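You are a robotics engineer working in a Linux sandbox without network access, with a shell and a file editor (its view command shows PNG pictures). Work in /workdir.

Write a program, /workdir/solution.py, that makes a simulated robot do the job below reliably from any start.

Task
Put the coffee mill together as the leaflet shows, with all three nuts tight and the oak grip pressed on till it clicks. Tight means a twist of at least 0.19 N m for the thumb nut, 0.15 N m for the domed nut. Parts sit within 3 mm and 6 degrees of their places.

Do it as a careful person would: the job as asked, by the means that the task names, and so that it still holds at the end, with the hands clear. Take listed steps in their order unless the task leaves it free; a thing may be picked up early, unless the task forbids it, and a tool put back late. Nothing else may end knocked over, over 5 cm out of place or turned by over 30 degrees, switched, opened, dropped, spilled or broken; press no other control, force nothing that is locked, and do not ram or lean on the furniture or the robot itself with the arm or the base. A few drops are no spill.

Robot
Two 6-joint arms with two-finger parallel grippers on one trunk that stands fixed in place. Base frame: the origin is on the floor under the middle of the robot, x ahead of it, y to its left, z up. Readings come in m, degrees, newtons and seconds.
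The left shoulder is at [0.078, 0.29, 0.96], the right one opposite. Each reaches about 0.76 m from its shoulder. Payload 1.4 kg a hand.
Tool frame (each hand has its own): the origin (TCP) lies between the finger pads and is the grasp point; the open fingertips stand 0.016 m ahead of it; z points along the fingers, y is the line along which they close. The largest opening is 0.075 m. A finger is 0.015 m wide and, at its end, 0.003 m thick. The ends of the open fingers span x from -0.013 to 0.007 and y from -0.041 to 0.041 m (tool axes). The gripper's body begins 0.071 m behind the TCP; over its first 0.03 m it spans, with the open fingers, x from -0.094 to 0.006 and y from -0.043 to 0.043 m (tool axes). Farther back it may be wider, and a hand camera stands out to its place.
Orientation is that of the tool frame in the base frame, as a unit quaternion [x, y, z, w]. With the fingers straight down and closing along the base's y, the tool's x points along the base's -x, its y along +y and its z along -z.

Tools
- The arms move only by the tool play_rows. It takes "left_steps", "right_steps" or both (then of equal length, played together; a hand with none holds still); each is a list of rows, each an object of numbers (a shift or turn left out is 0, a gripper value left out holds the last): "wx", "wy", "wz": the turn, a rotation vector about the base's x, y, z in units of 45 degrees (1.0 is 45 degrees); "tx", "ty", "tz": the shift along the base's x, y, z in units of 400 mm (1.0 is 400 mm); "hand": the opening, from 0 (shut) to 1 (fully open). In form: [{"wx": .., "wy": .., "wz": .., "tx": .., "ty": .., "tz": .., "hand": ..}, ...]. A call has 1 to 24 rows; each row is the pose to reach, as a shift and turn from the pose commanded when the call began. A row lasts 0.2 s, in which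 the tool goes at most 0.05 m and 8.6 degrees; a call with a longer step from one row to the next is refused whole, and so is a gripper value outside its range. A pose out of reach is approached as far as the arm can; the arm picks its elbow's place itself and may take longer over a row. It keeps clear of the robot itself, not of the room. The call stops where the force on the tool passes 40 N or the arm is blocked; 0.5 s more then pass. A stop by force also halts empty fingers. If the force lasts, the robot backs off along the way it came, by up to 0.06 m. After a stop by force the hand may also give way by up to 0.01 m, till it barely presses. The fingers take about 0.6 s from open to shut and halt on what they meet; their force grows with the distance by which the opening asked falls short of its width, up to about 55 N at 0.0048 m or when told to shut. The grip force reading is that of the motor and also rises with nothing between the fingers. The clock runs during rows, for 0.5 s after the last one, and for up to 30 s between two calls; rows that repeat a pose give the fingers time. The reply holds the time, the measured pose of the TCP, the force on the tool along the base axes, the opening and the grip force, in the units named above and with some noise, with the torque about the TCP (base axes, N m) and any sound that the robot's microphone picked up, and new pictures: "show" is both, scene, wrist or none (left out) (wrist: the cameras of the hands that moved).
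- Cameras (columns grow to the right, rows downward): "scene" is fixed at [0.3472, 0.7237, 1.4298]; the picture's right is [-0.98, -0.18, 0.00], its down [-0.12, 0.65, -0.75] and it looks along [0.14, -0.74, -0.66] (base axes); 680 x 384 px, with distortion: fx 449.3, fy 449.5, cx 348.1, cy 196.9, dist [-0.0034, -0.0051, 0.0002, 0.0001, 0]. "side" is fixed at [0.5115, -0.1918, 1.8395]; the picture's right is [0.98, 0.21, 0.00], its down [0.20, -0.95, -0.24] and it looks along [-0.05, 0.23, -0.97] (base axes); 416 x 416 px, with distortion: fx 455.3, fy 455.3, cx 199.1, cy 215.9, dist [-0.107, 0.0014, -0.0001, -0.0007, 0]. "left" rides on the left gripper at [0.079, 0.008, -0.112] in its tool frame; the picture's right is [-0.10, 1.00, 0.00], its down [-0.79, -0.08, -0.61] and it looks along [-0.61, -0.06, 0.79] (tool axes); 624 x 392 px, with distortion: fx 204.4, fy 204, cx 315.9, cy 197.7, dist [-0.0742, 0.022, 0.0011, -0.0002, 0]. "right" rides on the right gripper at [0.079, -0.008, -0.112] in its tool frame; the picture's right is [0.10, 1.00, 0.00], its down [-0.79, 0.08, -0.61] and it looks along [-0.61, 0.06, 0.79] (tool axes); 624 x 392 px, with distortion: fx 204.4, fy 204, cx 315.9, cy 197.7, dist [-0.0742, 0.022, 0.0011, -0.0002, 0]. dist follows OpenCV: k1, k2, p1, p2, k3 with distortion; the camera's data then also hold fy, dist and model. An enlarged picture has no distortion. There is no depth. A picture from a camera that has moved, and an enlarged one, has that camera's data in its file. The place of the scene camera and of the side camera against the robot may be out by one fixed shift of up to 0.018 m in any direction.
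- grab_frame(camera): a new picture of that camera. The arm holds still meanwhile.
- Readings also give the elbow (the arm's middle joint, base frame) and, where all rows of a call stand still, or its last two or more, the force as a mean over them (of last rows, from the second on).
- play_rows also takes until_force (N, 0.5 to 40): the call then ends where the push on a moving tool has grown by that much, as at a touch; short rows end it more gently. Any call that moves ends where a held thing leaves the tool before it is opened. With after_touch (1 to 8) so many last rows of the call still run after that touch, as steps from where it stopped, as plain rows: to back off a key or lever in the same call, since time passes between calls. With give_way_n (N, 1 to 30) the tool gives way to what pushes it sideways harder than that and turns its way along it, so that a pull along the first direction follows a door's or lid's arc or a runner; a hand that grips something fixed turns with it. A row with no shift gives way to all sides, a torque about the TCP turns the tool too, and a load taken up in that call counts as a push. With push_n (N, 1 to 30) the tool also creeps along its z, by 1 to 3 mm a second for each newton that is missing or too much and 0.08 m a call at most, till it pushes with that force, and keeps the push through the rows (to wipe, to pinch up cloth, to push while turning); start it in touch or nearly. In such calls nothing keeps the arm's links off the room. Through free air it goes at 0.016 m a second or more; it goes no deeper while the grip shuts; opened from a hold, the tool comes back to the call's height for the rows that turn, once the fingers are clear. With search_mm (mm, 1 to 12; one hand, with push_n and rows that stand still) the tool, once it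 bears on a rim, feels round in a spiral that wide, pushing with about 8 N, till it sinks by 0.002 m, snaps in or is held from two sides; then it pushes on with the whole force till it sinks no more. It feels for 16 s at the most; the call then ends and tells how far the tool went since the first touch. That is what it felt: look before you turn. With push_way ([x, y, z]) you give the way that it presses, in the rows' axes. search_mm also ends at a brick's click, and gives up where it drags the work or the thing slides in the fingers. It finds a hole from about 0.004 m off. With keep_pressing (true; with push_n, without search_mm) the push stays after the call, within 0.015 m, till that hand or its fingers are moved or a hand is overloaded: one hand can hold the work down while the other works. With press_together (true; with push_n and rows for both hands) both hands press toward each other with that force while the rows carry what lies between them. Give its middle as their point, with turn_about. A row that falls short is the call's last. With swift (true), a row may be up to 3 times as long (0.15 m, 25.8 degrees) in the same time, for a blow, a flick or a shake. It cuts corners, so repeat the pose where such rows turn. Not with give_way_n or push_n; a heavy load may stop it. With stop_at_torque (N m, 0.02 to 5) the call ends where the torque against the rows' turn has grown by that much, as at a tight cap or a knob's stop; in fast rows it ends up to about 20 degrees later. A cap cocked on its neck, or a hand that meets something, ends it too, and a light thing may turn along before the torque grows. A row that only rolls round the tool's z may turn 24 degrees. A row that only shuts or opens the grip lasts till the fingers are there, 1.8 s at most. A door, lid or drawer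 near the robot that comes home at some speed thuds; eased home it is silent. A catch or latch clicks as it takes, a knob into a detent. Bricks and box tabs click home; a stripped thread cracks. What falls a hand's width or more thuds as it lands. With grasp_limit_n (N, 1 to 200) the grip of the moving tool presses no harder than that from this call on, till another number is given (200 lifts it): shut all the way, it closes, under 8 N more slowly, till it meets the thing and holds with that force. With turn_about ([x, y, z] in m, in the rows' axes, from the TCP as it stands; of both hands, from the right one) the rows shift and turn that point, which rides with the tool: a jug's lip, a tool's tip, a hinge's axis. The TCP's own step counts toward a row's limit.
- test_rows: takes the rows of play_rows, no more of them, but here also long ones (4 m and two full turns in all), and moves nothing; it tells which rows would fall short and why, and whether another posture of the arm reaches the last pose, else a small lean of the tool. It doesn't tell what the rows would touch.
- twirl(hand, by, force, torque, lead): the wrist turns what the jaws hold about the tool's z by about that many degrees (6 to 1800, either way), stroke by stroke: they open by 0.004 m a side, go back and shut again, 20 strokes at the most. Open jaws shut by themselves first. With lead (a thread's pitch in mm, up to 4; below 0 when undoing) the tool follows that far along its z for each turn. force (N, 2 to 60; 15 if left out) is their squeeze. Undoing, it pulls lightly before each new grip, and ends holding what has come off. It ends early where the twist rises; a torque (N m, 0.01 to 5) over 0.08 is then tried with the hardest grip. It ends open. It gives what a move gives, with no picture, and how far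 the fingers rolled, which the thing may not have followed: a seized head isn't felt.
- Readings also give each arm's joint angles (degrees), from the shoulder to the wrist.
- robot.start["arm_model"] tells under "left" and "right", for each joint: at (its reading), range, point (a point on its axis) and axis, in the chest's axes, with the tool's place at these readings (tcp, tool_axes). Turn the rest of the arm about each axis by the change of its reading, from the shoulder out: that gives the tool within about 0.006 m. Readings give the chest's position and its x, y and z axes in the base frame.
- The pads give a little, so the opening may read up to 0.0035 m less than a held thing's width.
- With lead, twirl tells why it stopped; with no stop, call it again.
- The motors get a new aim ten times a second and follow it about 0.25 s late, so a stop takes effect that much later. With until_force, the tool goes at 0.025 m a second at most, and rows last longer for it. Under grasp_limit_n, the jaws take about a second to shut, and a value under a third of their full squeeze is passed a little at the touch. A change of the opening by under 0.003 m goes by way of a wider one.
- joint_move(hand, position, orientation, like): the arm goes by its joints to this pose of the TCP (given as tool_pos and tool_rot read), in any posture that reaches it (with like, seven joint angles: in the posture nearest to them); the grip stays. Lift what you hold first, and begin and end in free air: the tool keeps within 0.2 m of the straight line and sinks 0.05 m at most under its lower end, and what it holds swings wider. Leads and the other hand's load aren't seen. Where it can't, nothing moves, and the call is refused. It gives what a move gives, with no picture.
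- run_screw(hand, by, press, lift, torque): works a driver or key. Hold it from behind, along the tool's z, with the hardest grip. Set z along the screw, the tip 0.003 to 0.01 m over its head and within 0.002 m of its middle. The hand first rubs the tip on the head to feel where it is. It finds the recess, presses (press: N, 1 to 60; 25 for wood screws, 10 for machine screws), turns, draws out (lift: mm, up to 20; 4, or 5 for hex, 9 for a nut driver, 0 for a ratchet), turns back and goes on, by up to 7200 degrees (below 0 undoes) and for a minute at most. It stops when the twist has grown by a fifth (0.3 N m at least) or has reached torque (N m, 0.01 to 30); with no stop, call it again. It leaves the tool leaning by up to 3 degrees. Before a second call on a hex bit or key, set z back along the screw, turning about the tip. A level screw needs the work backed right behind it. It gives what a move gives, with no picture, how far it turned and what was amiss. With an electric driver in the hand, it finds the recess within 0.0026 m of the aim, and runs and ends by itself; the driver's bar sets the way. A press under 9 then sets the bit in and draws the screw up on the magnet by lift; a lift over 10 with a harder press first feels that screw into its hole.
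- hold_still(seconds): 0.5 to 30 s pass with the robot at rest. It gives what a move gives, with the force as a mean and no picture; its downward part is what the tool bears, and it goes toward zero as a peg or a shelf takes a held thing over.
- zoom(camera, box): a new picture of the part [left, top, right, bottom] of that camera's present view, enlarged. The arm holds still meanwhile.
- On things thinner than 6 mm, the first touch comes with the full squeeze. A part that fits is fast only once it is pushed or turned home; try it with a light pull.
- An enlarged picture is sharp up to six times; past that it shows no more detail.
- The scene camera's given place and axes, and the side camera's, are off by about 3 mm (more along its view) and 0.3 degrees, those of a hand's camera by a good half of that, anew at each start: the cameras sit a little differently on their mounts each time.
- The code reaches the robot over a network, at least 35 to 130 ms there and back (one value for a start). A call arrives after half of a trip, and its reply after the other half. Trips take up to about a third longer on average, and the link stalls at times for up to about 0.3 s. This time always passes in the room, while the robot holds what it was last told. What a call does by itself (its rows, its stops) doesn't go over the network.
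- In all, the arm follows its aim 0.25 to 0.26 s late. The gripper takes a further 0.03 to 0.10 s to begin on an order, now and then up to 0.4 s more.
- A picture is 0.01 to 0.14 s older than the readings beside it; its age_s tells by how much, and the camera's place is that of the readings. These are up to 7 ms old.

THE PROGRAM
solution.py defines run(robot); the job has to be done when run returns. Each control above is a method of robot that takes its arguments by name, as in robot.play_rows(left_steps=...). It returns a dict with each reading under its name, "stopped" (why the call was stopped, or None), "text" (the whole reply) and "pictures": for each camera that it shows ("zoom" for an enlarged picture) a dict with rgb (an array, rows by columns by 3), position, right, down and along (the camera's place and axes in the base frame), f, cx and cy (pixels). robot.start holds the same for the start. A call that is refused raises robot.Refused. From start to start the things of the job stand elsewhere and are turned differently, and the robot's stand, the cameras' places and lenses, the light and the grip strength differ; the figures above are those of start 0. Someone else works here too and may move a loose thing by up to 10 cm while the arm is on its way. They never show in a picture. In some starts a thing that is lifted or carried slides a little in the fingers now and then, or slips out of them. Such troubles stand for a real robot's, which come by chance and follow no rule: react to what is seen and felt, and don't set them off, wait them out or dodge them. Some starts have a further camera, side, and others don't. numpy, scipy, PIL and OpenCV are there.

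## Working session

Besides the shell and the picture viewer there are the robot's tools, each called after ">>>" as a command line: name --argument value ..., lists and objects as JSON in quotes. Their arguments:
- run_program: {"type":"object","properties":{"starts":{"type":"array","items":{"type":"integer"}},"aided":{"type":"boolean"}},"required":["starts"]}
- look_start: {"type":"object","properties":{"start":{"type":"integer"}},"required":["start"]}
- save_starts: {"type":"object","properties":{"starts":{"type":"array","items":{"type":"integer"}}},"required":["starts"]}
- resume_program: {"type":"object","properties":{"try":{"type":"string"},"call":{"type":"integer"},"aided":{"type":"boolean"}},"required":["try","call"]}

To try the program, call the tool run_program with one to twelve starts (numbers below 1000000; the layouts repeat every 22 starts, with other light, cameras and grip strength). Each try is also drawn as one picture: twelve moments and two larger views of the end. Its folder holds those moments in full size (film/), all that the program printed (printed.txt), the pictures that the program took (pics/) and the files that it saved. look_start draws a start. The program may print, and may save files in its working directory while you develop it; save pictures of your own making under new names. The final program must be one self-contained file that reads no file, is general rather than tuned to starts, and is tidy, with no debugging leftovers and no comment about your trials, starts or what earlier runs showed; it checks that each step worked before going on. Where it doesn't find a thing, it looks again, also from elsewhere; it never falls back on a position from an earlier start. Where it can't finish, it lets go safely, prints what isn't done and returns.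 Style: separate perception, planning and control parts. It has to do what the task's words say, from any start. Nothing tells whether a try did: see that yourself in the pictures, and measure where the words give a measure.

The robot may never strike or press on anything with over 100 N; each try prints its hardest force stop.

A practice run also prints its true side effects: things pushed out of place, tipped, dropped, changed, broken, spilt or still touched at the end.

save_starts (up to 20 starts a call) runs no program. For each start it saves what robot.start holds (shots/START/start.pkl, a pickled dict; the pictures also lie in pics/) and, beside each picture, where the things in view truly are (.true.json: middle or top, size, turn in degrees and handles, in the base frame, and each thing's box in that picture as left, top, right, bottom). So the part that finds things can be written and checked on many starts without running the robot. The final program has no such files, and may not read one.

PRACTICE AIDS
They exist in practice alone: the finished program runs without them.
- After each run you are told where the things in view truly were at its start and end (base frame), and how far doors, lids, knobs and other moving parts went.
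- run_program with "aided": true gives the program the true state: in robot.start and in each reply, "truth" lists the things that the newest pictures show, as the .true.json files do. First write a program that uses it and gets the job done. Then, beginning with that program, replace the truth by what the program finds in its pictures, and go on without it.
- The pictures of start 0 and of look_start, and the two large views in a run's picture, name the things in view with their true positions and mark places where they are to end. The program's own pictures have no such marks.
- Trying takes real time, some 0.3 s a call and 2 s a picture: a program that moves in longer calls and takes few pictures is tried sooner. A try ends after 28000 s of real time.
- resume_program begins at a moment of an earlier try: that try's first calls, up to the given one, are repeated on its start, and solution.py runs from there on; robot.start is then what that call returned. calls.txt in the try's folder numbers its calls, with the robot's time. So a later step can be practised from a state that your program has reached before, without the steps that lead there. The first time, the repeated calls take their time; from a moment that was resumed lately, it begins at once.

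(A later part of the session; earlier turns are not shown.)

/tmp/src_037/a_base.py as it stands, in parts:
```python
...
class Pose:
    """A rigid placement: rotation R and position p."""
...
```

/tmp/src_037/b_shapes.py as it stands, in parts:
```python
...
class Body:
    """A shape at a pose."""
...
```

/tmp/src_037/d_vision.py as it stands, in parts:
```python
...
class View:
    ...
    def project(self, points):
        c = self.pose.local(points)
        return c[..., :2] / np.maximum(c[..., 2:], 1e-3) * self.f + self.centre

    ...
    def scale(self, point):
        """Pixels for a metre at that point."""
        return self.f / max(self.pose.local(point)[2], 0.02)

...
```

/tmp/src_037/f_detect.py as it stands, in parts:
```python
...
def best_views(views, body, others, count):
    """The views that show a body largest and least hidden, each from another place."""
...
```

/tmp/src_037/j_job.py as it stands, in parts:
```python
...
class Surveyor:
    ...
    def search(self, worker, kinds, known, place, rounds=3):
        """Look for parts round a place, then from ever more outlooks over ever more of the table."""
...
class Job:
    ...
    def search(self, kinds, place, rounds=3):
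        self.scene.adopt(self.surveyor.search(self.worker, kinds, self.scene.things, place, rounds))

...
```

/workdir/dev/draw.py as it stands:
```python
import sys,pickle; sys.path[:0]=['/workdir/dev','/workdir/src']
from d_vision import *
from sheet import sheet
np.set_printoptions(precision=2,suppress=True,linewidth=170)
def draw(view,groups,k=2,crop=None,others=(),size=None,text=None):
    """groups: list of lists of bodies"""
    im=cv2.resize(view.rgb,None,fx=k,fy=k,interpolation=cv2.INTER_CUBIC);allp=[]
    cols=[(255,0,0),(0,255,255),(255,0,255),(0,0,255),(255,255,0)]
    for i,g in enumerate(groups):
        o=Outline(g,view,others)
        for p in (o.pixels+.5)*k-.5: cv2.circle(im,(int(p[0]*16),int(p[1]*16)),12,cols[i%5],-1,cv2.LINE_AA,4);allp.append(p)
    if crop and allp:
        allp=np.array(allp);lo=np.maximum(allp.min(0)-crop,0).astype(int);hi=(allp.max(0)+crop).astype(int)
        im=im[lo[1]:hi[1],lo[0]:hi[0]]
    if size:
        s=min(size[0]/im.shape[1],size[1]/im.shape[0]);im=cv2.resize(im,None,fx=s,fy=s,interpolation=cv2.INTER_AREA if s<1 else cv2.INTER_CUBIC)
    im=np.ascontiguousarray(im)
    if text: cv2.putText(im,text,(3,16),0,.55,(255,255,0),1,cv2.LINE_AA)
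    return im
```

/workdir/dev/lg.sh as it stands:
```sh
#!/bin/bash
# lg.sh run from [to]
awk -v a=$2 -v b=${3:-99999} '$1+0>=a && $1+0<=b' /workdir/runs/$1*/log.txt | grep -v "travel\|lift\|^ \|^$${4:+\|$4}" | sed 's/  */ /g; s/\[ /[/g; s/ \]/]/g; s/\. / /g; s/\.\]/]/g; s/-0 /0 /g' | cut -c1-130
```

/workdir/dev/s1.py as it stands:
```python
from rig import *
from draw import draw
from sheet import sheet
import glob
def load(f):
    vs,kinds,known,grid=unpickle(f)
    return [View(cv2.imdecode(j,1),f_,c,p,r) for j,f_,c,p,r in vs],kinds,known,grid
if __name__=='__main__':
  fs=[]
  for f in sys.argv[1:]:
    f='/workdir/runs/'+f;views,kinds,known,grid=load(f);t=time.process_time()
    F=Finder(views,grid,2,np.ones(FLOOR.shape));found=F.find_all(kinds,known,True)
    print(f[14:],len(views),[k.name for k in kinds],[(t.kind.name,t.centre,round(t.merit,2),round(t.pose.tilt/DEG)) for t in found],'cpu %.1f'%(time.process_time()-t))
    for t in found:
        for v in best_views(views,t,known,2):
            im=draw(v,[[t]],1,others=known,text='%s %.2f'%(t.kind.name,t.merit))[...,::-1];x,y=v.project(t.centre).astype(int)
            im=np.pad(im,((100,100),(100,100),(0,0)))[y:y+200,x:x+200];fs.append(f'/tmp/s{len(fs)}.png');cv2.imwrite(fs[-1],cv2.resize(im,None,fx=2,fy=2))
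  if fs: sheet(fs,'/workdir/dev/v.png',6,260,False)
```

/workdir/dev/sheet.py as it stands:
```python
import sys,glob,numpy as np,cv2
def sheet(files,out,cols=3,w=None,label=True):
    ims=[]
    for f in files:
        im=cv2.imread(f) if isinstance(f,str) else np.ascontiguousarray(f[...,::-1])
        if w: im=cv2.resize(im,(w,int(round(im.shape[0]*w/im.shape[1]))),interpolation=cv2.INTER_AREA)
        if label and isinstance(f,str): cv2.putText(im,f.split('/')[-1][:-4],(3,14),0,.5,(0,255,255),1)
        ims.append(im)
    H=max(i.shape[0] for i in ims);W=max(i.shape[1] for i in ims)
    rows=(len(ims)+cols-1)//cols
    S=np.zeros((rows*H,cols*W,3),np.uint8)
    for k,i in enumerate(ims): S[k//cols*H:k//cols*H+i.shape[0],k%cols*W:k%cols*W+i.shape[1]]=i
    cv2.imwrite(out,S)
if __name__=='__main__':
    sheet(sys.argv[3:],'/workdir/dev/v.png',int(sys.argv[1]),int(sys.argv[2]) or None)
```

```bash
cd /workdir; cp -r src /tmp/src_037 2>/dev/null; dev/lg.sh 037_start45 850 872 'miss'; grep "travel" runs/037_start45/log.txt | tail -4 | cut -c1-150; cat dev/pl.py; dev/py pl.py 037_start45 859 862 700
```

```text
850 see box q0.69 n865 d [0.2 0 -0.1 0.1 0 -0]
851 see domed nut q0.69 n75 d [1.3 -1.1 -0.4 -1.3 -0.9 -0]
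852 see box q0.82 n828 d [0.8 -2 -0.7 -0.1 -0.2 0]
852 see both q0.65 n131 d [-1 0.4 0.6 0.5 -1.1 0]
852 SEATED domed nut [-0.71 -0.29 5.26 -1.89 1.04 -0.02]
852 CHECKPOINT 852 done 15 cpu 142 wall 3257
852 HOVER left [71.13 -128.87]
855 see box q0.71 n868 d [-1.1 -1.1 -0.1 0 0.2 -0.2]
857 see box q0.68 n824 d [-0.5 0.9 -0.3 0 0 0.1]
857 see crank q0.73 n53 d [-0.3 -1.2 -0.2 -0.5 0.6 2]
857 BRACE 0.13 [0.25 0.12 0.93] [0.92 0.31 -0.24] [0.16 -0.86 -0.49] [71.13 -128.87]
860 STOP: t1260 short [-209.7 165 -29.9 0.6 -20.2 28.3] F [2 1 -0] open 0.0 
861 STOP: t1261 short [-209.6 164.8 -29.7 0.7 -20.2 28.3] F [-1 0 1] open 0.0 
862 STOP: t1262 short [-209.6 164.8 -29.7 0.7 -20.2 28.3] F [0 0 -0] open 0.0 
862 TROUBLE the right arm was stopped: out of reach 
862 CHECKPOINT 862 done 15 cpu 145 wall 3289
862 CHECKPOINT 862 done 15 cpu 145 wall 3289
862 HOVER left [71.02 -128.98]
865 see box q0.69 n872 d [0.1 -0.9 0.6 0 0 -0.1]
867 see box q0.69 n831 d [0.5 2.1 -0.1 0 0 0.2]
867 see crank q0.71 n50 d [-0.3 -1.3 -0.3 -0.3 0.6 1.9]
867 BRACE 0.13 [0.25 0.12 0.93] [0.92 0.31 -0.24] [0.16 -0.86 -0.49] [71.02 -128.98]
870 STOP: t1282 short [-208.6 169.9 -27.1 0.9 -20.3 28.7] F [0 -1 0] open 0.0 
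871 STOP: t1283 short [-208.6 169.9 -27 0.9 -20.3 28.7] F [0 0 0] open 0.0 
872 STOP: t1284 short [-208.6 169.9 -27 1 -20.3 28.7] F [1 0 0] open 0.0 
872 TROUBLE the right arm was stopped: out of reach 
872 CHECKPOINT 872 done 15 cpu 147 wall 3323
872 CHECKPOINT 872 done 15 cpu 147 wall 3323
872 HOVER left [71.25 -128.75]
874   travel: t1292 short [0. 0. 0. 0. 0. 0.] F [ 1. -0.  0.] open 36.0  
880   travel: t1304 short [0. 0. 0. 0. 0. 0.] F [0. 1. 0.] open 0.0  
881   travel: t1305 short [0. 0. 0. 0. 0. 0.] F [-1. -1.  1.] open 0.0  
882   travel: t1306 short [0. 0. 0. 0. 0. 0.] F [ 0. -0.  0.] open 0.0  
import sys,pickle,numpy as np,glob
run,a,b=sys.argv[1],int(sys.argv[2]),int(sys.argv[3])
f=open(glob.glob(f'/workdir/runs/{run}*')[0]+'/plays.pkl','rb')
while True:
    try: n,kw,r=pickle.load(f)
    except EOFError: break
    if a<=n<=b:
        side='left' if 'left_steps' in kw else 'right';rows=kw[side+'_steps']
        print(n,side,len(rows),{k:v for k,v in kw.items() if 'steps' not in k},'t',r['t'],r[side+'_tool_pos'],r[side+'_opening'])
        if len(sys.argv)>4:
            print('  ',[(round(x['tx']*400),round(x['ty']*400),round(x['tz']*400)) for x in rows]);print('  ',r['text'][:int(sys.argv[4])])
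859 left 11 {'swift': True} t 1256.9 [0.341, 0.1457, 0.9628] 0.036
   [(0, 4, 3), (2, 3, 0), (1, 4, 4), (2, 4, 4), (2, 4, 4), (3, 4, 4), (3, 5, 4), (4, 5, 4), (4, 6, 5), (4, 6, 5), (4, 6, 5)]
   t: 1256.9
left_tool_pos: [0.341, 0.1457, 0.9628]
left_tool_rot: [-0.597, 0.802, -0.019, 0.01]
left_force: [1.0, -0.7, 0.3]
left_ft_torque: [0.01, 0.01, -0.02]
left_opening: 0.036
left_grip_force: 0.1
left_joint angles: [20.8, 7.1, 0.0, 101.0, 69.4, 89.8, 94.1]
left_elbow: [0.1089, 0.2809, 1.2219]
right_tool_pos: [0.2688, -0.4458, 1.0675]
right_tool_rot: [0.3, 0.945, -0.038, 0.123]
right_force: [-0.4, 0.3, 0.5]
right_ft_torque: [-0.01, -0.03, 0.01]
right_opening: 0.0749
right_grip_force: 0.1
right_joint angles: [-35.0, -4.5, 0.0, 87.9, 81.8, 89.9, 0.2]
right_elbow: [0.0588, -0.2999, 1.2231]
left joints allow a turn about the tool's z of: [220.0, -20.0]
chest position: [-0.0001, 0.0002, 0.9601
860 right 21 {} t 1260.3 [0.4056, -0.0594, 0.9685] 0.0
   [(26, 9, -14), (51, 20, -24), (76, 36, -33), (99, 56, -42), (120, 81, -51), (138, 109, -58), (153, 141, -66), (164, 175, -73), (171, 212, -80), (172, 251, -86), (169, 290, -92), (160, 329, -97), (146, 368, -102), (126, 404, -107), (102, 439, -112), (73, 470, -116), (40, 497, -121), (4, 520, -125), (-36, 538, -129), (-77, 551, -133), (-77, 551, -133)]
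   t: 1260.3
left_tool_pos: [0.3409, 0.1458, 0.9627]
left_tool_rot: [-0.597, 0.802, -0.019, 0.01]
left_force: [0.0, -0.4, 0.1]
left_ft_torque: [-0.01, 0.01, 0.0]
left_opening: 0.036
left_grip_force: 0.1
left_joint angles: [20.8, 7.1, 0.0, 101.1, 69.4, 89.8, 94.1]
left_elbow: [0.1089, 0.2809, 1.2219]
right_tool_pos: [0.4056, -0.0594, 0.9685]
right_tool_rot: [-0.333, 0.819, -0.239, 0.402]
right_force: [1.6, 1.2, -0.3]
right_ft_torque: [0.0, 0.04, 0.0]
right_opening: 0.0
right_grip_force: 40.8
right_joint angles: [52.0, 14.8, 0.0, 105.3, 24.1, 136.1, -7.9]
right_elbow: [0.1141, -0.231, 1.215]
right hand out of reach, approached as far as the arm can: row 14 (row 14: the arm would meet the other ar
861 right 8 {} t 1261.2 [0.4055, -0.0592, 0.9684] 0.0
   [(-22, 33, -10), (-46, 63, -14), (-74, 91, -19), (-105, 115, -23), (-139, 136, -27), (-176, 152, -30), (-214, 163, -34), (-214, 163, -34)]
   t: 1261.2
left_tool_pos: [0.3409, 0.1458, 0.9627]
left_tool_rot: [-0.597, 0.802, -0.019, 0.01]
left_force: [0.5, -0.6, -0.8]
left_ft_torque: [-0.02, -0.01, 0.04]
left_opening: 0.036
left_grip_force: 0.2
left_joint angles: [20.8, 7.1, 0.0, 101.1, 69.4, 89.8, 94.1]
left_elbow: [0.1089, 0.2809, 1.2219]
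right_tool_pos: [0.4055, -0.0592, 0.9684]
right_tool_rot: [-0.334, 0.818, -0.24, 0.402]
right_force: [-0.7, 0.0, 0.7]
right_ft_torque: [0.01, 0.04, -0.02]
right_opening: 0.0
right_grip_force: 40.9
right_joint angles: [52.0, 14.9, 0.0, 105.3, 24.1, 136.1, -7.9]
right_elbow: [0.1141, -0.231, 1.215]
right hand out of reach, approached as far as the arm can: row 1 (row 1: the arm would meet the other
862 right 8 {} t 1262.1 [0.4055, -0.0592, 0.9684] 0.0
   [(-22, 33, -10), (-46, 63, -14), (-74, 91, -19), (-105, 115, -23), (-139, 135, -26), (-176, 151, -30), (-213, 163, -34), (-213, 163, -34)]
   t: 1262.1
left_tool_pos: [0.3409, 0.1458, 0.9627]
left_tool_rot: [-0.597, 0.802, -0.019, 0.01]
left_force: [1.1, 0.3, 1.1]
left_ft_torque: [0.0, 0.0, 0.0]
left_opening: 0.036
left_grip_force: 0.0
left_joint angles: [20.8, 7.1, 0.0, 101.1, 69.4, 89.8, 94.1]
left_elbow: [0.1089, 0.2809, 1.2219]
right_tool_pos: [0.4055, -0.0592, 0.9684]
right_tool_rot: [-0.334, 0.818, -0.24, 0.402]
right_force: [0.3, 0.2, -0.3]
right_ft_torque: [-0.02, 0.0, 0.0]
right_opening: 0.0
right_grip_force: 41.0
right_joint angles: [52.0, 14.9, 0.0, 105.3, 24.1, 136.1, -7.9]
right_elbow: [0.1141, -0.231, 1.215]
right hand out of reach, approached as far as the arm can: row 1 (row 1: the arm would meet the other arm; sho
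```

```bash
cd /workdir; sed -n 95,194p src/a_base.py; grep -h "BRACE" runs/037*/log.txt | cut -c1-150
```

```text
    def local(self, points):
        return (np.asarray(points, float) - self.p) @ self.R

    def moved(self, shift):
        return Pose(self.p + shift, self.R)

    def nudged(self, step):
        """Shifted by step[:3] and turned about its own origin by step[3:]."""
        return Pose(self.p + step[:3], rot_exp(step[3:]) @ self.R)

    def step_to(self, other):
        return np.r_[other.p - self.p, rot_log(other.R @ self.R.T)]

    @property
    def yaw(self):
        return float(np.arctan2(self.R[1, 0] - self.R[0, 1], self.R[0, 0] + self.R[1, 1]))

    @property
    def tilt(self):
        return float(np.arccos(np.clip(self.R[2, 2], -1, 1)))


def upright(p, yaw=0.0):
    return Pose(p, rot_z(yaw))


def tool_turn(azimuth, lean=0.0):
    """Fingers down, their tips leaning towards the azimuth, closing level and across it."""
    return rot_z(azimuth) @ rot_y(np.pi - lean)


class Kinematics:
    """One arm. Joints: azimuth, shoulder, elbow, wrist pitch, wrist swing, roll (radians)."""

    SHOULDER, UPPER, WRIST = 0.02, 0.264, 0.074
    FORE = np.array([-0.06, 0.0, 0.245])
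    TOOL = np.array([0.044, 0.0, 0.1662])

    def __init__(self, side, start):
        model = start["arm_model"][side]
        self.side = side
        self.sign = -1.0 if side == "left" else 1.0
        self.base = np.array([*model["point"][0][:2], round(start["chest position"][2], 3)])
        ends = np.array([self.from_reading(q) for q in np.array(model["range"]).T])
        self.low, self.high = ends.min(0), ends.max(0)

    def from_reading(self, q):
        s = self.sign
        return np.array([s * q[0], q[1], q[3], q[4], s * (q[5] - 90), s * q[6]]) * DEG

    def chain(self, q):
        """The tool's pose, and a point on each joint's axis with its direction."""
        turn = rot_z(q[0])
        shoulder = self.base + turn[:, 0] * self.SHOULDER
        elbow = shoulder + turn @ rot_y(q[1])[:, 2] * self.UPPER
        pitch = elbow + turn @ rot_y(q[1] + q[2]) @ self.FORE
        link = turn @ rot_y(q[1] + q[2] + q[3])
        wrist = pitch + link[:, 2] * self.WRIST
        R = link @ rot_x(q[4]) @ rot_z(q[5])
        points = np.array([self.base, shoulder, elbow, pitch, wrist, wrist])
        axes = np.array([UP, turn[:, 1], turn[:, 1], turn[:, 1], link[:, 0], R[:, 2]])
        return Pose(wrist + R @ self.TOOL, R), points, axes

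    def forward(self, q):
        return self.chain(q)[0]

    def jacobian(self, q):
        pose, points, axes = self.chain(q)
        return np.hstack([np.cross(axes, pose.p - points), axes]).T

    def inverse(self, pose):
        """Joint angles with the elbow up, or None where the arm is too short."""
        wrist = pose.p - pose.R @ self.TOOL - self.base
        azimuth = np.arctan2(wrist[1], wrist[0])
        M = rot_z(-azimuth) @ pose.R
        swing = -np.arcsin(np.clip(M[1, 2], -1, 1))
        pitch = np.arctan2(M[0, 2], M[2, 2]) % (2 * np.pi)
        roll = np.arctan2(M[1, 0], M[1, 1])
        out = np.hypot(wrist[0], wrist[1]) - self.SHOULDER - self.WRIST * np.sin(pitch)
        up = wrist[2] - self.WRIST * np.cos(pitch)
        fore = np.hypot(self.FORE[0], self.FORE[2])
        cos = (out ** 2 + up ** 2 - self.UPPER ** 2 - fore ** 2) / (2 * self.UPPER * fore)
        if abs(cos) > 1:
            return None
        bend = np.arccos(cos)
        shoulder = np.arctan2(out, up) - np.arctan2(fore * np.sin(bend), self.UPPER + fore * cos)
        elbow = bend - np.arctan2(self.FORE[0], self.FORE[2])
        return np.array([azimuth, shoulder, elbow, pitch - shoulder - elbow, swing, roll])

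    def joints(self, reply):
        """Joint angles, refined by the finer readings of the tool and the elbow."""
        q = self.from_reading(reply[self.side + "_joint angles"])
        tool = Pose(reply[self.side + "_tool_pos"], Rotation.from_quat(reply[self.side + "_tool_rot"]).as_matrix())
        pose, points, axes = self.chain(q)
        J = self.jacobian(q)
        elbow = np.cross(axes, points[2] - points).T * [1, 1, 0, 0, 0, 0]
        A = np.vstack([J[:3] / 1e-4, J[3:] / 1e-3, elbow / 1.5e-4, np.eye(6) / 6e-4])
        gap = pose.step_to(tool)
        b = np.r_[gap[:3] / 1e-4, gap[3:] / 1e-3, (reply[self.side + "_elbow"] - points[2]) / 1.5e-4, np.zeros(6)]
        return q + np.linalg.lstsq(A, b, rcond=None)[0]
857 BRACE 0.13 [0.25 0.12 0.93] [ 0.92  0.31 -0.24] [ 0.16 -0.86 -0.49] [  71.13 -128.87]
867 BRACE 0.13 [0.25 0.12 0.93] [ 0.92  0.31 -0.24] [ 0.16 -0.86 -0.49] [  71.02 -128.98]
877 BRACE 0.13 [0.25 0.12 0.93] [ 0.92  0.31 -0.24] [ 0.16 -0.86 -0.49] [  71.25 -128.75]
916 BRACE 0.13 [0.27 0.1  0.93] [ 0.94  0.25 -0.24] [ 0.11 -0.87 -0.49] [  69.97 -130.03]
926 BRACE 0.13 [0.27 0.1  0.93] [ 0.94  0.25 -0.24] [ 0.11 -0.87 -0.49] [  69.61 -130.39]
936 BRACE 0.13 [0.27 0.1  0.93] [ 0.94  0.25 -0.24] [ 0.11 -0.87 -0.49] [  69.79 -130.21]
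963 BRACE 0.14 [0.32 0.22 0.93] [ 0.92  0.3  -0.24] [ 0.15 -0.86 -0.49] [  90.51 -109.49]
991 BRACE 0.14 [0.41 0.12 0.93] [-0.1   0.96 -0.24] [-0.85 -0.21 -0.49] [  84.85 -115.15]
825 BRACE 0.13 [0.29 0.13 0.93] [ 0.94  0.25 -0.24] [ 0.11 -0.87 -0.49] [  74.97 -125.03]
836 BRACE 0.13 [0.29 0.13 0.93] [ 0.94  0.25 -0.24] [ 0.11 -0.87 -0.49] [  74.83 -125.17]
854 BRACE 0.13 [0.22 0.01 0.93] [ 0.94  0.23 -0.24] [ 0.09 -0.87 -0.49] [  51.36 -148.64]
865 BRACE 0.13 [0.22 0.01 0.93] [ 0.94  0.23 -0.24] [ 0.09 -0.87 -0.49] [  51.64 -148.36]
876 BRACE 0.13 [0.22 0.01 0.92] [ 0.94  0.23 -0.24] [ 0.09 -0.87 -0.49] [  51.36 -148.64]
```

```bash
cd /workdir; dev/lg.sh 037_start49 84 372 'miss\|colour\|see\| off' | cut -c1-140; ls runs/037_start49/search*
```

```text
84 level [8 5 6 5 4 3 2 2 3 8 4 0 0 4 4 7 6 4 9 4] [10 8 6 14 6 8 12 12 12] 2.08
84 FOUND 17 min merit 0.63 BAD []
84 CHECKPOINT 84 done 1 cpu 74 wall 548
84 work place 4.93 left [0.38 0.18 0.74] 120.98 from [0.48 0.26 0.74] 135.98
84 SHIFT grind wheel 0.03 left [0.32 0.22 0.74] [0.43 0.05 0.74] lean 0.26 tilt 0.00
90 off [0.62 -0.09 -0.49]
91 grip: t106 short [0.1 -0.8 -0.4 0.1 -0.1 -0.2] F [1 0 0] open 40.9 
97 down: t114 short [2 -0.3 -2 -0.4 -0.3 0.1] F [-1 2 2] open 39.5 
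100 SHIFT oak grip 0.16 left [0.4 0.17 0.74] [0.32 0.05 0.74] lean 0.26 tilt 0.00
105 off [-0.88 -0.04 -0.43]
106 grip: t125 short [-0.4 -0.6 0.2 0 0.1 0.2] F [-1 0 -1] open 25.5 
112 down: t132 short [1 0.9 -2.1 -0.3 0.1 0.2] F [0 1 4] open 25.5 
115 SHIFT spring 1.69 left [0.46 0.12 0.74] [0.48 0.1 0.74] lean 0.26 tilt 0.00
121 off [0.75 -0.9 0.63]
122 grip: t143 short [-0.7 0.4 -0.5 0 0.2 -0.1] F [0 0 1] open 17.1 
129 down: t151 short [1.8 0.8 -2.8 -0.1 -0.1 0.3] F [-1 0 2] open 17.1 
132 SHIFT bridge 4.13 right rake [0.71 -0.05 0.74] [0.64 -0.07 0.74] lean 54.00 tilt 0.00
141 pressed: t170 short [-3.1 0.3 -7.6 -0.2 0.7 0.1] F [0 1 1] open 0.0 
142 raked: t174 short [-2.5 -0.8 -3.1 -0.5 0.9 -0.1] F [0 0 0] open 0.0 
145 TROUBLE the bridge is not where it was 
145 CHECKPOINT 145 done 1 cpu 97 wall 862
163 SEARCH ['bridge'] [0.64 -0.07 0.75] 4 [('bridge', array([0.7 , -0.05, 0.75]), np.float64(0.73), 0)]
163 work place 3.43 left [0.38 0.18 0.74] 120.98 from [0.48 0.26 0.74] 135.98
163 SHIFT bridge 3.93 right rake [0.7 -0.05 0.74] [0.63 -0.08 0.74] lean 46.00 tilt 0.00
171 pressed: t223 short [-2.6 -3.3 -7.2 -0.3 0.7 -0.1] F [-1 -1 1] open 0.0 
172 raked: t227 short [-10.9 -2.4 -12.4 -0.6 2.5 0.2] F [2 0 -0] open 0.0 
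175 TROUBLE the bridge is not where it was 
175 CHECKPOINT 175 done 1 cpu 114 wall 986
193 SEARCH ['bridge'] [0.63 -0.08 0.75] 4 [('bridge', array([0.68, -0.06, 0.75]), np.float64(0.76), 0)]
193 work place 3.43 left [0.38 0.18 0.74] 120.98 from [0.48 0.26 0.74] 135.98
200 off [0.47 0.9 0.29]
201 grip: t283 short [-0.1 -0.7 -0.7 -0.2 0 -0] F [2 0 2] open 40.3 
203 dragged: t288 short [-26.6 -8.9 -7 -3.2 6.1 -0.5] F [4 3 2] open 40.3 
207 box off goal [-1.31 0.06 -2.09 -0.75 0.85 -0.51]
207 CHECKPOINT 207 done 2 cpu 133 wall 1110
207 SHIFT drawer 1.33 left [0.2 0.28 0.74] [0.43 0.35 0.74] lean 0.26 tilt 0.00
212 off [0.69 0.46 -0.87]
213 grip: t301 short [-0.8 -0.4 -0.2 0.1 0.1 0] F [0 0 -1] open 6.6 
219 down: t310 short [0.6 0 -2.3 -0.1 -0.4 0] F [0 0 2] open 6.6 
222 MOVE drawer 0.89 left [0.43 0.34 0.74] lean 1.13
229 off [-0.76 -0.64 4.97]
230 grip: t323 short [-0.4 -1.1 -0.5 0.1 0.3 0.1] F [-3 -1 6] open 14.3 
233 SLIPPED: t328 short [93.8 -62.2 -86.7 2.4 1.1 -99] F [0 0 -0] open 0.0 stopped in row 9 (left hand): the held thing left the t
233 TROUBLE the drawer is not where it was 
233 CHECKPOINT 233 done 2 cpu 137 wall 1181
249 SEARCH ['drawer'] [0.46 0.33 0.77] 4 []
270 SEARCH ['drawer'] [0.46 0.33 0.77] 9 []
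332 SEARCH ['drawer'] [0.46 0.33 0.77] 24 []
350 SEARCH ['drawer'] [0.38 0.18 0.74] 4 []
372 SEARCH ['drawer'] [0.38 0.18 0.74] 9 [('drawer', array([0.43, 0.37, 0.79]), np.float64(0.38), 145)]
372 TROUBLE the drawer is out of reach 
372 CHECKPOINT 372 done 2 cpu 187 wall 1549
372 TROUBLE the drawer is out of reach 
372 CHECKPOINT 372 done 2 cpu 189 wall 1551
372 TROUBLE the drawer is out of reach 
372 CHECKPOINT 372 done 2 cpu 191 wall 1553
372 TROUBLE the drawer is out of reach 
372 CHECKPOINT 372 done 2 cpu 193 wall 1555
372 TROUBLE the drawer is out of reach 
372 CHECKPOINT 372 done 2 cpu 195 wall 1557
runs/037_start49/search_163.pkl
runs/037_start49/search_193.pkl
runs/037_start49/search_249.pkl
runs/037_start49/search_270.pkl
runs/037_start49/search_332.pkl
runs/037_start49/search_350.pkl
runs/037_start49/search_372.pkl
```

```bash
cd /workdir; dev/lg.sh 037_start62 84 600 'miss\|colour\|see\| off\|advance\|CHECK' | cut -c1-140
```

```text
84 level [7 2 2 8 6 5 7 4 7 7 7 0 0 7 6 5 7 7 8 6] [14 12 11 12 13 11 14 11 10] 2.09
84 FOUND 17 min merit 0.59 BAD []
84 CHECKPOINT 84 done 1 cpu 72 wall 598
84 work place 5.50 left [0.4 0.12 0.74] -129.68 from [0.56 0.07 0.74] -99.68
84 SHIFT drawer 0.96 left [0.41 0.28 0.74] [0.38 0.46 0.74] lean 0.26 tilt 0.00
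92 grip: t108 short [1.1 0.6 -0.7 0.2 -0.3 -0] F [1 1 2] open 14.4 
93 SLIPPED: t110 short [4.4 1.3 4.1 0 -0.7 0.1] F [1 1 0] open 0.0 
93 TROUBLE the drawer is not where it was 
93 CHECKPOINT 93 done 1 cpu 85 wall 705
109 SEARCH ['drawer'] [0.45 0.27 0.76] 4 [('drawer', array([0.45, 0.27, 0.76]), np.float64(0.59), 0)]
109 work place 5.50 left [0.4 0.12 0.74] -129.68 from [0.56 0.07 0.74] -99.68
109 SHIFT drawer 0.96 left [0.41 0.29 0.74] [0.38 0.46 0.74] lean 0.26 tilt 0.00
117 grip: t144 short [-2.3 0.5 0.6 0.2 0.5 0.1] F [-2 1 9] open 14.4 
123 down: t152 short [-0.7 -0.5 -2.6 0 -0.1 0.1] F [0 -1 2] open 14.4 
126 SHIFT oak grip 0.17 left [0.44 0.06 0.74] [0.38 0.29 0.74] lean 0.26 tilt 0.00
135 grip: t168 short [0.2 -0.3 0.2 -0.1 0 0] F [0 0 0] open 25.8 
141 down: t177 short [3 1.7 -2.3 0 -0.3 -0.1] F [0 0 3] open 25.8 
144 SHIFT thumb nut 0.03 left [0.33 0.16 0.74] [0.43 0.28 0.74] lean 0.26 tilt 0.00
151 grip: t188 short [-2.8 1.1 -1.4 0.1 0.3 0.1] F [-1 0 -1] open 24.0 
154 SLIPPED: t192 short [-1.7 -0.9 -0.3 0.2 -0.3 0.4] F [0 1 -0] open 0.0 stopped in row 7 (left hand): the held thing left the to
154 TROUBLE the thumb nut is not where it was 
154 CHECKPOINT 154 done 1 cpu 102 wall 873
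172 SEARCH ['thumb nut'] [0.33 0.17 0.77] 4 [('thumb nut', array([0.39, 0.21, 0.75]), np.float64(0.66), 2)]
172 work place 4.31 left [0.4 0.12 0.74] -129.68 from [0.56 0.07 0.74] -99.68
172 SHIFT thumb nut 0.03 left [0.39 0.21 0.74] [0.43 0.28 0.74] lean 0.26 tilt 0.00
180 grip: t237 short [0.4 0 0.4 0 -0.1 0] F [-1 0 0] open 24.5 
186 down: t244 short [-3.7 0.7 -2.2 0.2 0.7 -0] F [0 0 1] open 23.4 
195 grip: t258 short [-0.8 0.4 -0.8 0 0.1 0] F [-2 1 -0] open 40.2 
197 dragged: t265 short [-11.2 6.5 -0.6 1.8 1.7 -1.5] F [3 -3 -1] open 40.2 
216 SEARCH ['thumb nut', 'domed nut'] [0.64 0.07 0.74] 4 [('thumb nut', array([0.71, 0.01, 0.76]), np.float64(0.56), 1)]
216 CHECKPOINT 216 done 2 cpu 122 wall 1055
216 SHIFT thumb nut 4.49 left rake [0.72 0 0.74] [0.65 0.04 0.74] lean 58.00 tilt 0.00
224 pressed: t296 short [-2.6 2 -8.1 0.3 0.7 0.1] F [-1 0 0] open 0.0 
225 raked: t300 short [-6.7 2.9 -11.9 0.7 1.7 0.1] F [2 -1 0] open 0.0 
227 MOVE drawer 0.88 left [0.38 0.46 0.74] lean 0.13
236 grip: t317 short [-1.8 0.1 0 -0.2 0.4 0.1] F [-2 0 5] open 14.4 
245 ledge [-1.69 -68.52 12.79]: t328 short [-1.3 -0.5 -1 0.2 0.4 -0.1] F [-1 1 1] open 14.4 
256 ledge [0.31 -69.17 11.91]: t340 short [0.4 -0.1 -1.4 0 -0.3 -0.1] F [-1 1 2] open 14.4 
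271 pushed: t363 short [11.6 -5.6 0.3 -1.4 -2.2 0.4] F [-1 3 2] open 0.0 
274 DRAWER [0.79 -0.56 -0.4]
274 CHECKPOINT 274 done 3 cpu 127 wall 1209
274 MOVE ring burr 2.69 left [0.67 0.23 0.74] lean 30.10
282 grip: t378 short [2.4 -0.8 0.5 0.2 -0.4 0] F [-4 1 -0] open 47.2 
285 SLIPPED: t383 short [-145.9 -55.7 -94.7 -4.1 4.7 -53.3] F [-2 0 -1] open 13.0 stopped in row 14 (left hand): the held thing le
285 TROUBLE the ring burr is not where it was 
285 CHECKPOINT 285 done 3 cpu 128 wall 1237
301 SEARCH ['ring burr'] [0.67 0.24 0.77] 4 [('ring burr', array([0.66, 0.2 , 0.75]), np.float64(0.7), 0)]
301 MOVE ring burr 2.43 left [0.66 0.2 0.74] lean 30.10
309 grip: t408 short [2.1 -1.6 3.1 -0.2 -0.4 -0.2] F [-2 1 -1] open 52.2 
311 TROUBLE the ring burr is not where it was 
311 CHECKPOINT 311 done 3 cpu 129 wall 1289
327 SEARCH ['ring burr'] [0.66 0.2 0.75] 4 [('ring burr', array([0.65, 0.2 , 0.75]), np.float64(0.65), 1)]
348 SEARCH ['ring burr'] [0.66 0.2 0.75] 9 [('ring burr', array([0.65, 0.2 , 0.75]), np.float64(0.74), 0)]
348 MOVE ring burr 2.56 left [0.65 0.2 0.74] lean 30.07
357 grip: t462 short [-1.6 -0.6 -1.3 -0.1 0.3 -0.2] F [-1 0 -0] open 45.4 
360 SLIPPED: t468 short [-55.5 -11 -106.7 -0.9 0 -15] F [0 0 1] open 10.7 stopped in row 18 (left hand): the held thing left the t
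360 TROUBLE the ring burr is not where it was 
360 CHECKPOINT 360 done 3 cpu 135 wall 1404
376 SEARCH ['ring burr'] [0.65 0.2 0.77] 4 []
397 SEARCH ['ring burr'] [0.65 0.2 0.77] 9 []
459 SEARCH ['ring burr'] [0.65 0.2 0.77] 24 []
477 SEARCH ['ring burr'] [0.4 0.12 0.74] 4 []
499 SEARCH ['ring burr'] [0.4 0.12 0.74] 9 []
561 SEARCH ['ring burr'] [0.4 0.12 0.74] 24 [('ring burr', array([0.53, 0.2 , 0.75]), np.float64(0.52), 1)]
561 MOVE ring burr 1.85 left [0.53 0.2 0.74] lean 0.15
565 TROUBLE the ring burr is not where it was 
565 CHECKPOINT 565 done 3 cpu 164 wall 1835
581 SEARCH ['ring burr'] [0.53 0.2 0.75] 4 []
```

```bash
cd /workdir; cat > dev/s2.py <<'E'
"""s2.py n r run/search.pkl x y z ...: crops of the best views round a point"""
from s1 import *
n,r=int(sys.argv[1]),float(sys.argv[2]);a=sys.argv[3:];fs=[]
while a:
    f,p,a=a[0],np.array(a[1:4],float),a[4:]
    views,kinds,known,grid=load('/workdir/runs/'+f)
    for v in best_views(views,Body(NUT.shape,Pose(p)),known,n):
        h=int(r*v.scale(p));x,y=v.project(p).astype(int)
        im=np.pad(v.rgb[...,::-1],((h,h),(h,h),(0,0)))[y:y+2*h,x:x+2*h];fs.append(f'/tmp/s{len(fs)}.png');cv2.imwrite(fs[-1],cv2.resize(im,(300,300),interpolation=cv2.INTER_CUBIC))
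sheet(fs,'/workdir/dev/v.png',5,300,False)
E
ls runs/037_start{56,57,65}/search*; dev/py s2.py 2 0.06 037_start62/search_301.pkl .66 .2 .75 037_start62/search_561.pkl .534 .2 .75; cp dev/v.png /tmp/v1.png; dev/lg.sh 037_start57 340 422 'miss\|colour\|see\| off\|advance\|CHECK' | cut -c1-140; dev/lg.sh 037_start65 195 322 'miss\|colour\| off\|advance\|CHECK' | cut -c1-140
```

```text
runs/037_start56/search_139.pkl
runs/037_start56/search_260.pkl
runs/037_start56/search_282.pkl
runs/037_start56/search_344.pkl
runs/037_start56/search_365.pkl
runs/037_start57/search_164.pkl
runs/037_start57/search_373.pkl
runs/037_start57/search_400.pkl
runs/037_start57/search_422.pkl
runs/037_start65/search_221.pkl
runs/037_start65/search_243.pkl
runs/037_start65/search_262.pkl
runs/037_start65/search_281.pkl
runs/037_start65/search_300.pkl
runs/037_start65/search_319.pkl
340 gate -7.9 at [-0.28 0.17]: t486 short [-0.4 -0.2 0 0.1 0.2 -0] F [0 -1 -2] open 4.7 
341 home -1.0: t487 short [-0.3 -0.5 -1.9 0.1 0.2 -0] F [-1 0 2] open 4.7 
346 SEATED hopper [-0.85 0.3 0.24 0.1 0.02 -0]
346 CHECKPOINT 346 done 8 cpu 114 wall 1464
346 MOVE bridge 2.60 left [0.55 -0.06 0.74] lean 40.12
355 grip: t505 short [0.7 -1.9 0.4 -0.3 -0.5 -0.1] F [-1 0 1] open 23.9 
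356 SLIPPED: t506 short [2.9 -2.9 2.8 -0.6 -0.7 -0.1] F [1 0 -0] open 0.0 
356 TROUBLE the bridge is not where it was 
356 CHECKPOINT 356 done 8 cpu 114 wall 1489
373 SEARCH ['bridge'] [0.55 -0.06 0.75] 4 [('bridge', array([0.54, -0.05, 0.75]), np.float64(0.71), 1)]
373 MOVE bridge 2.49 left [0.54 -0.05 0.74] lean 30.12
380 grip: t542 short [-1.7 0 -1.2 0 0.2 -0.1] F [2 0 0] open 23.7 
383 SLIPPED: t547 short [-11.1 7 -23.1 -0.1 3.6 0] F [0 1 -0] open 0.0 stopped in row 12 (left hand): the held thing left the tool
383 TROUBLE the bridge is not where it was 
383 CHECKPOINT 383 done 8 cpu 121 wall 1565
400 SEARCH ['bridge'] [0.53 -0.05 0.75] 4 []
422 SEARCH ['bridge'] [0.53 -0.05 0.75] 9 [('bridge', array([0.46, 0.1 , 0.75]), np.float64(0.53), 31)]
422 TROUBLE the bridge is out of reach 
422 CHECKPOINT 422 done 8 cpu 136 wall 1662
422 TROUBLE the bridge is out of reach 
422 CHECKPOINT 422 done 8 cpu 136 wall 1662
422 TROUBLE the bridge is out of reach 
422 CHECKPOINT 422 done 8 cpu 136 wall 1662
422 TROUBLE the bridge is out of reach 
422 CHECKPOINT 422 done 8 cpu 136 wall 1662
196 see spindle q0.84 n144 d [-0.3 -0.2 1.1 -0.3 -0.3 0.2]
198 see spindle q0.84 n149 d [-0.7 -1.9 0 0 -0.1 -1.4]
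202 grip: t281 short [0.2 -0.5 -0.4 -0.1 0 -0.1] F [0 0 -1] open 10.9 
204 see spindle q0.86 n133 d [-0.4 0.1 -0.9 0.2 -0.1 -0.9]
205 SLIPPED: t288 short [-33.5 18 -49.7 -0.5 0.1 7.8] F [0 -1 -0] open 0.0 stopped in row 19 (right hand): the held thing left the
205 TROUBLE the spindle is not where it was 
205 CHECKPOINT 205 done 4 cpu 104 wall 1082
221 SEARCH ['spindle'] [0.52 -0.37 0.85] 4 []
243 SEARCH ['spindle'] [0.52 -0.37 0.85] 9 [('spindle', array([0.67, -0.53, 0.75]), np.float64(0.32), 95)]
243 MOVE spindle 3.58 right [0.74 -0.53 0.76] lean 44.50
245 see spindle q0.30 n124 d [2.9 4.1 1.5 0 -0.3 3.6]
246 see spindle q0.32 n121 d [12.8 2.4 2.9 0 0 0.6]
246 TROUBLE the spindle is not where it was 
246 CHECKPOINT 246 done 4 cpu 119 wall 1186
262 SEARCH ['spindle'] [0.67 -0.53 0.75] 4 [('spindle', array([0.6 , -0.53, 0.75]), np.float64(0.34), 94)]
262 SHIFT spindle 11.65 right [0.53 -0.53 0.76] [0.27 0.18 0.76] lean 40.00 tilt 94.50
264 see spindle q0.22 n110 d [-3 -0.5 0.3 0 -0.2 2.3]
265 see spindle q0.24 n109 d [1.6 4.7 -1.3 0 0.3 -1.1]
265 TROUBLE the spindle is not where it was 
265 CHECKPOINT 265 done 4 cpu 124 wall 1231
281 SEARCH ['spindle'] [0.6 -0.53 0.75] 4 [('spindle', array([0.53, -0.53, 0.75]), np.float64(0.34), 94)]
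281 MOVE spindle 3.59 right [0.6 -0.53 0.76] lean 44.50
283 see spindle q0.30 n127 d [5.2 -3.5 -1.7 0.1 0 -0.3]
284 see spindle q0.37 n131 d [1.4 -3.4 -2.1 0 -0.3 -0.1]
284 TROUBLE the spindle is not where it was 
284 CHECKPOINT 284 done 4 cpu 130 wall 1279
300 SEARCH ['spindle'] [0.53 -0.53 0.75] 4 [('spindle', array([0.52, -0.47, 0.82]), np.float64(0.38), 1)]
300 MOVE spindle 0.15 right [0.52 -0.47 0.75] lean 10.03
302 see spindle q0.19 n143 d [-6.6 1.4 -0.3 0.5 -0.2 2.1]
303 see spindle q0.23 n140 d [-18.4 -10.3 1 -0.5 0.3 6.3]
303 TROUBLE the spindle is not where it was 
303 CHECKPOINT 303 done 4 cpu 136 wall 1322
319 SEARCH ['spindle'] [0.52 -0.47 0.82] 4 [('spindle', array([0.48, -0.53, 0.75]), np.float64(0.36), 94)]
319 MOVE spindle 3.59 right [0.56 -0.53 0.76] lean 44.50
321 see spindle q0.28 n126 d [1.2 4.7 -0.7 0 -0.5 4.1]
322 see spindle q0.29 n126 d [1 4.2 -2.1 0 0.1 1.8]
322 TROUBLE the spindle is not where it was 
322 CHECKPOINT 322 done 4 cpu 143 wall 1372
```

```bash
cd /workdir; dev/py s2.py 2 0.08 037_start62/search_301.pkl .66 .2 .75 037_start62/search_561.pkl .534 .2 .75 037_start57/search_422.pkl .465 .092 .753 037_start49/search_332.pkl .413 .377 .771 037_start56/search_344.pkl .524 .166 .747; dev/lg.sh 037_start56 84 420 'miss\|colour\|see\| off\|advance\|CHECK\|grip:\|down:\|gate\|home' | cut -c1-150
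```

```text
84 level [7 0 1 4 6 4 5 5 6 5 6 1 1 6 7 4 8 5 8 6] [12 7 6 15 10 12 9 12 12] 1.69
84 FOUND 17 min merit 0.51 BAD []
84 work place 4.52 left [0.4 0.15 0.74] -162.36 from [0.46 0.16 0.74] 137.64
84 SHIFT drawer 1.05 left [0.23 0.08 0.74] [0.28 0.38 0.74] lean 0.26 tilt 0.00
99 SHIFT collar 6.37 left rake [0.73 0.11 0.74] [0.67 0.13 0.74] lean 50.00 tilt 0.00
107 pressed: t132 short [-3.4 1.6 -9 0.3 0.8 -0.1] F [-2 1 1] open 0.0 
108 raked: t135 short [-7.8 1.4 -10.6 0.6 2.1 -0.1] F [1 0 1] open 0.0 
119 dragged: t158 short [-6.2 -2.7 0.5 -0.9 0.7 1.6] F [3 0 1] open 40.3 
139 SEARCH ['oak grip', 'domed nut'] [0.54 0.16 0.74] 4 []
139 MOVE drawer 0.95 left [0.28 0.38 0.74] lean 0.13
156 ledge [-1.54 -69.74 12.49]: t211 short [-1.4 -0.3 -1.2 0.1 0.2 -0.1] F [0 0 0] open 14.5 
171 pushed: t233 short [4.3 -9.6 -1.7 -1.7 -0.9 0.2] F [-2 3 2] open 0.0 
174 DRAWER [-0.29 0.94 -1.64]
174 MOVE ring burr 2.01 left [0.57 0.26 0.74] lean 20.15
195 home -0.7: t265 short [-0.9 -0.3 -2.3 0.1 0.2 -0] F [-1 0 1] open 47.3 
200 SEATED ring burr [-0.29 0.48 -0.58 0.07 -0.01 0]
200 MOVE spindle 1.00 left [0.61 0.06 0.75] lean 40.03
214 SLID [3.56 1.53 5.2 0.55 -0.53 -3.05]
225 home -0.1: t305 short [0.2 -0.7 -2.9 0 0.2 -0.1] F [-1 1 2] open 11.1 
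230 SEATED spindle [-0.25 0.5 0.36 0.09 0.01 1.29]
230 SHIFT spacer 5.39 left rake [0.75 0.05 0.74] [0.68 0.08 0.74] lean 70.00 tilt 0.00
237 pressed: t323 short [-3.3 0.9 -10.8 0.3 1.1 -0] F [-1 0 1] open 0.0 
238 raked: t328 short [-8.4 -11.4 -5.8 0.2 0.9 -1.1] F [1 -1 -1] open 0.0 
241 TROUBLE the spacer is not where it was 
243 STOP: t337 short [-1 13 -5.3 0.1 -0.1 -2] F [-2 0 -1] open 75.0 
260 SEARCH ['spacer'] [0.69 0.09 0.76] 4 [('spacer', array([0.64, 0.2 , 0.74]), np.float64(0.55), 89)]
282 SEARCH ['spacer'] [0.69 0.09 0.76] 9 [('spacer', array([0.64, 0.2 , 0.75]), np.float64(0.56), 90)]
344 SEARCH ['spacer'] [0.69 0.09 0.76] 24 [('spacer', array([0.64, 0.2 , 0.75]), np.float64(0.56), 90)]
344 MOVE spacer 2.92 left [0.65 0.18 0.74] lean 40.21
348 TROUBLE the spacer is not where it was 
365 SEARCH ['spacer'] [0.65 0.18 0.76] 4 [('spacer', array([0.73, 0.06, 0.75]), np.float64(0.64), 90)]
365 SHIFT spacer 5.51 left rake [0.75 0.06 0.75] [0.67 0.08 0.75] lean 62.00 tilt 90.00
372 pressed: t484 short [-1.9 2.8 -10.1 0.3 0.9 0.4] F [-1 0 2] open 0.0 
373 raked: t488 short [-10.4 -5.9 -12.8 1.2 2.2 -0.6] F [1 0 -0] open 0.0 
375 MOVE spacer 3.34 left [0.65 0.18 0.75] lean 40.14
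395 home -0.4: t525 short [-0.2 0.6 -2.6 0.1 -0.1 0.1] F [2 0 1] open 14.1 
400 SEATED spacer [-0.36 -0.07 -0.08 0.42 0.04 -0]
400 SHIFT spacer 3.69 left rake [0.68 0.09 0.75] [0.61 0.12 0.75] lean 38.00 tilt 90.00
407 pressed: t542 short [-1.9 0.7 -4.5 0.3 0.6 -0.1] F [0 1 0] open 0.0 
408 raked: t546 short [-7.1 1 -6.4 0.7 1.9 -0.3] F [1 0 0] open 0.0 
410 SHIFT spacer 3.45 left rake [0.61 0.12 0.75] [0.55 0.16 0.75] lean 30.00 tilt 90.00
417 pressed: t557 short [-1.5 0.1 -2.2 0.2 0.2 0.1] F [-1 1 0] open 0.0 
418 raked: t561 short [-5.6 1.5 -3.6 0.9 0.8 -0.2] F [1 -1 1] open 0.0 
420 TROUBLE the spacer is out of reach 
420 TROUBLE the spacer is out of reach 
420 TROUBLE the spacer is out of reach 
420 TROUBLE the spacer is out of reach 
420 TROUBLE the spacer is out of reach 
420 TROUBLE the spacer is out of reach 
```

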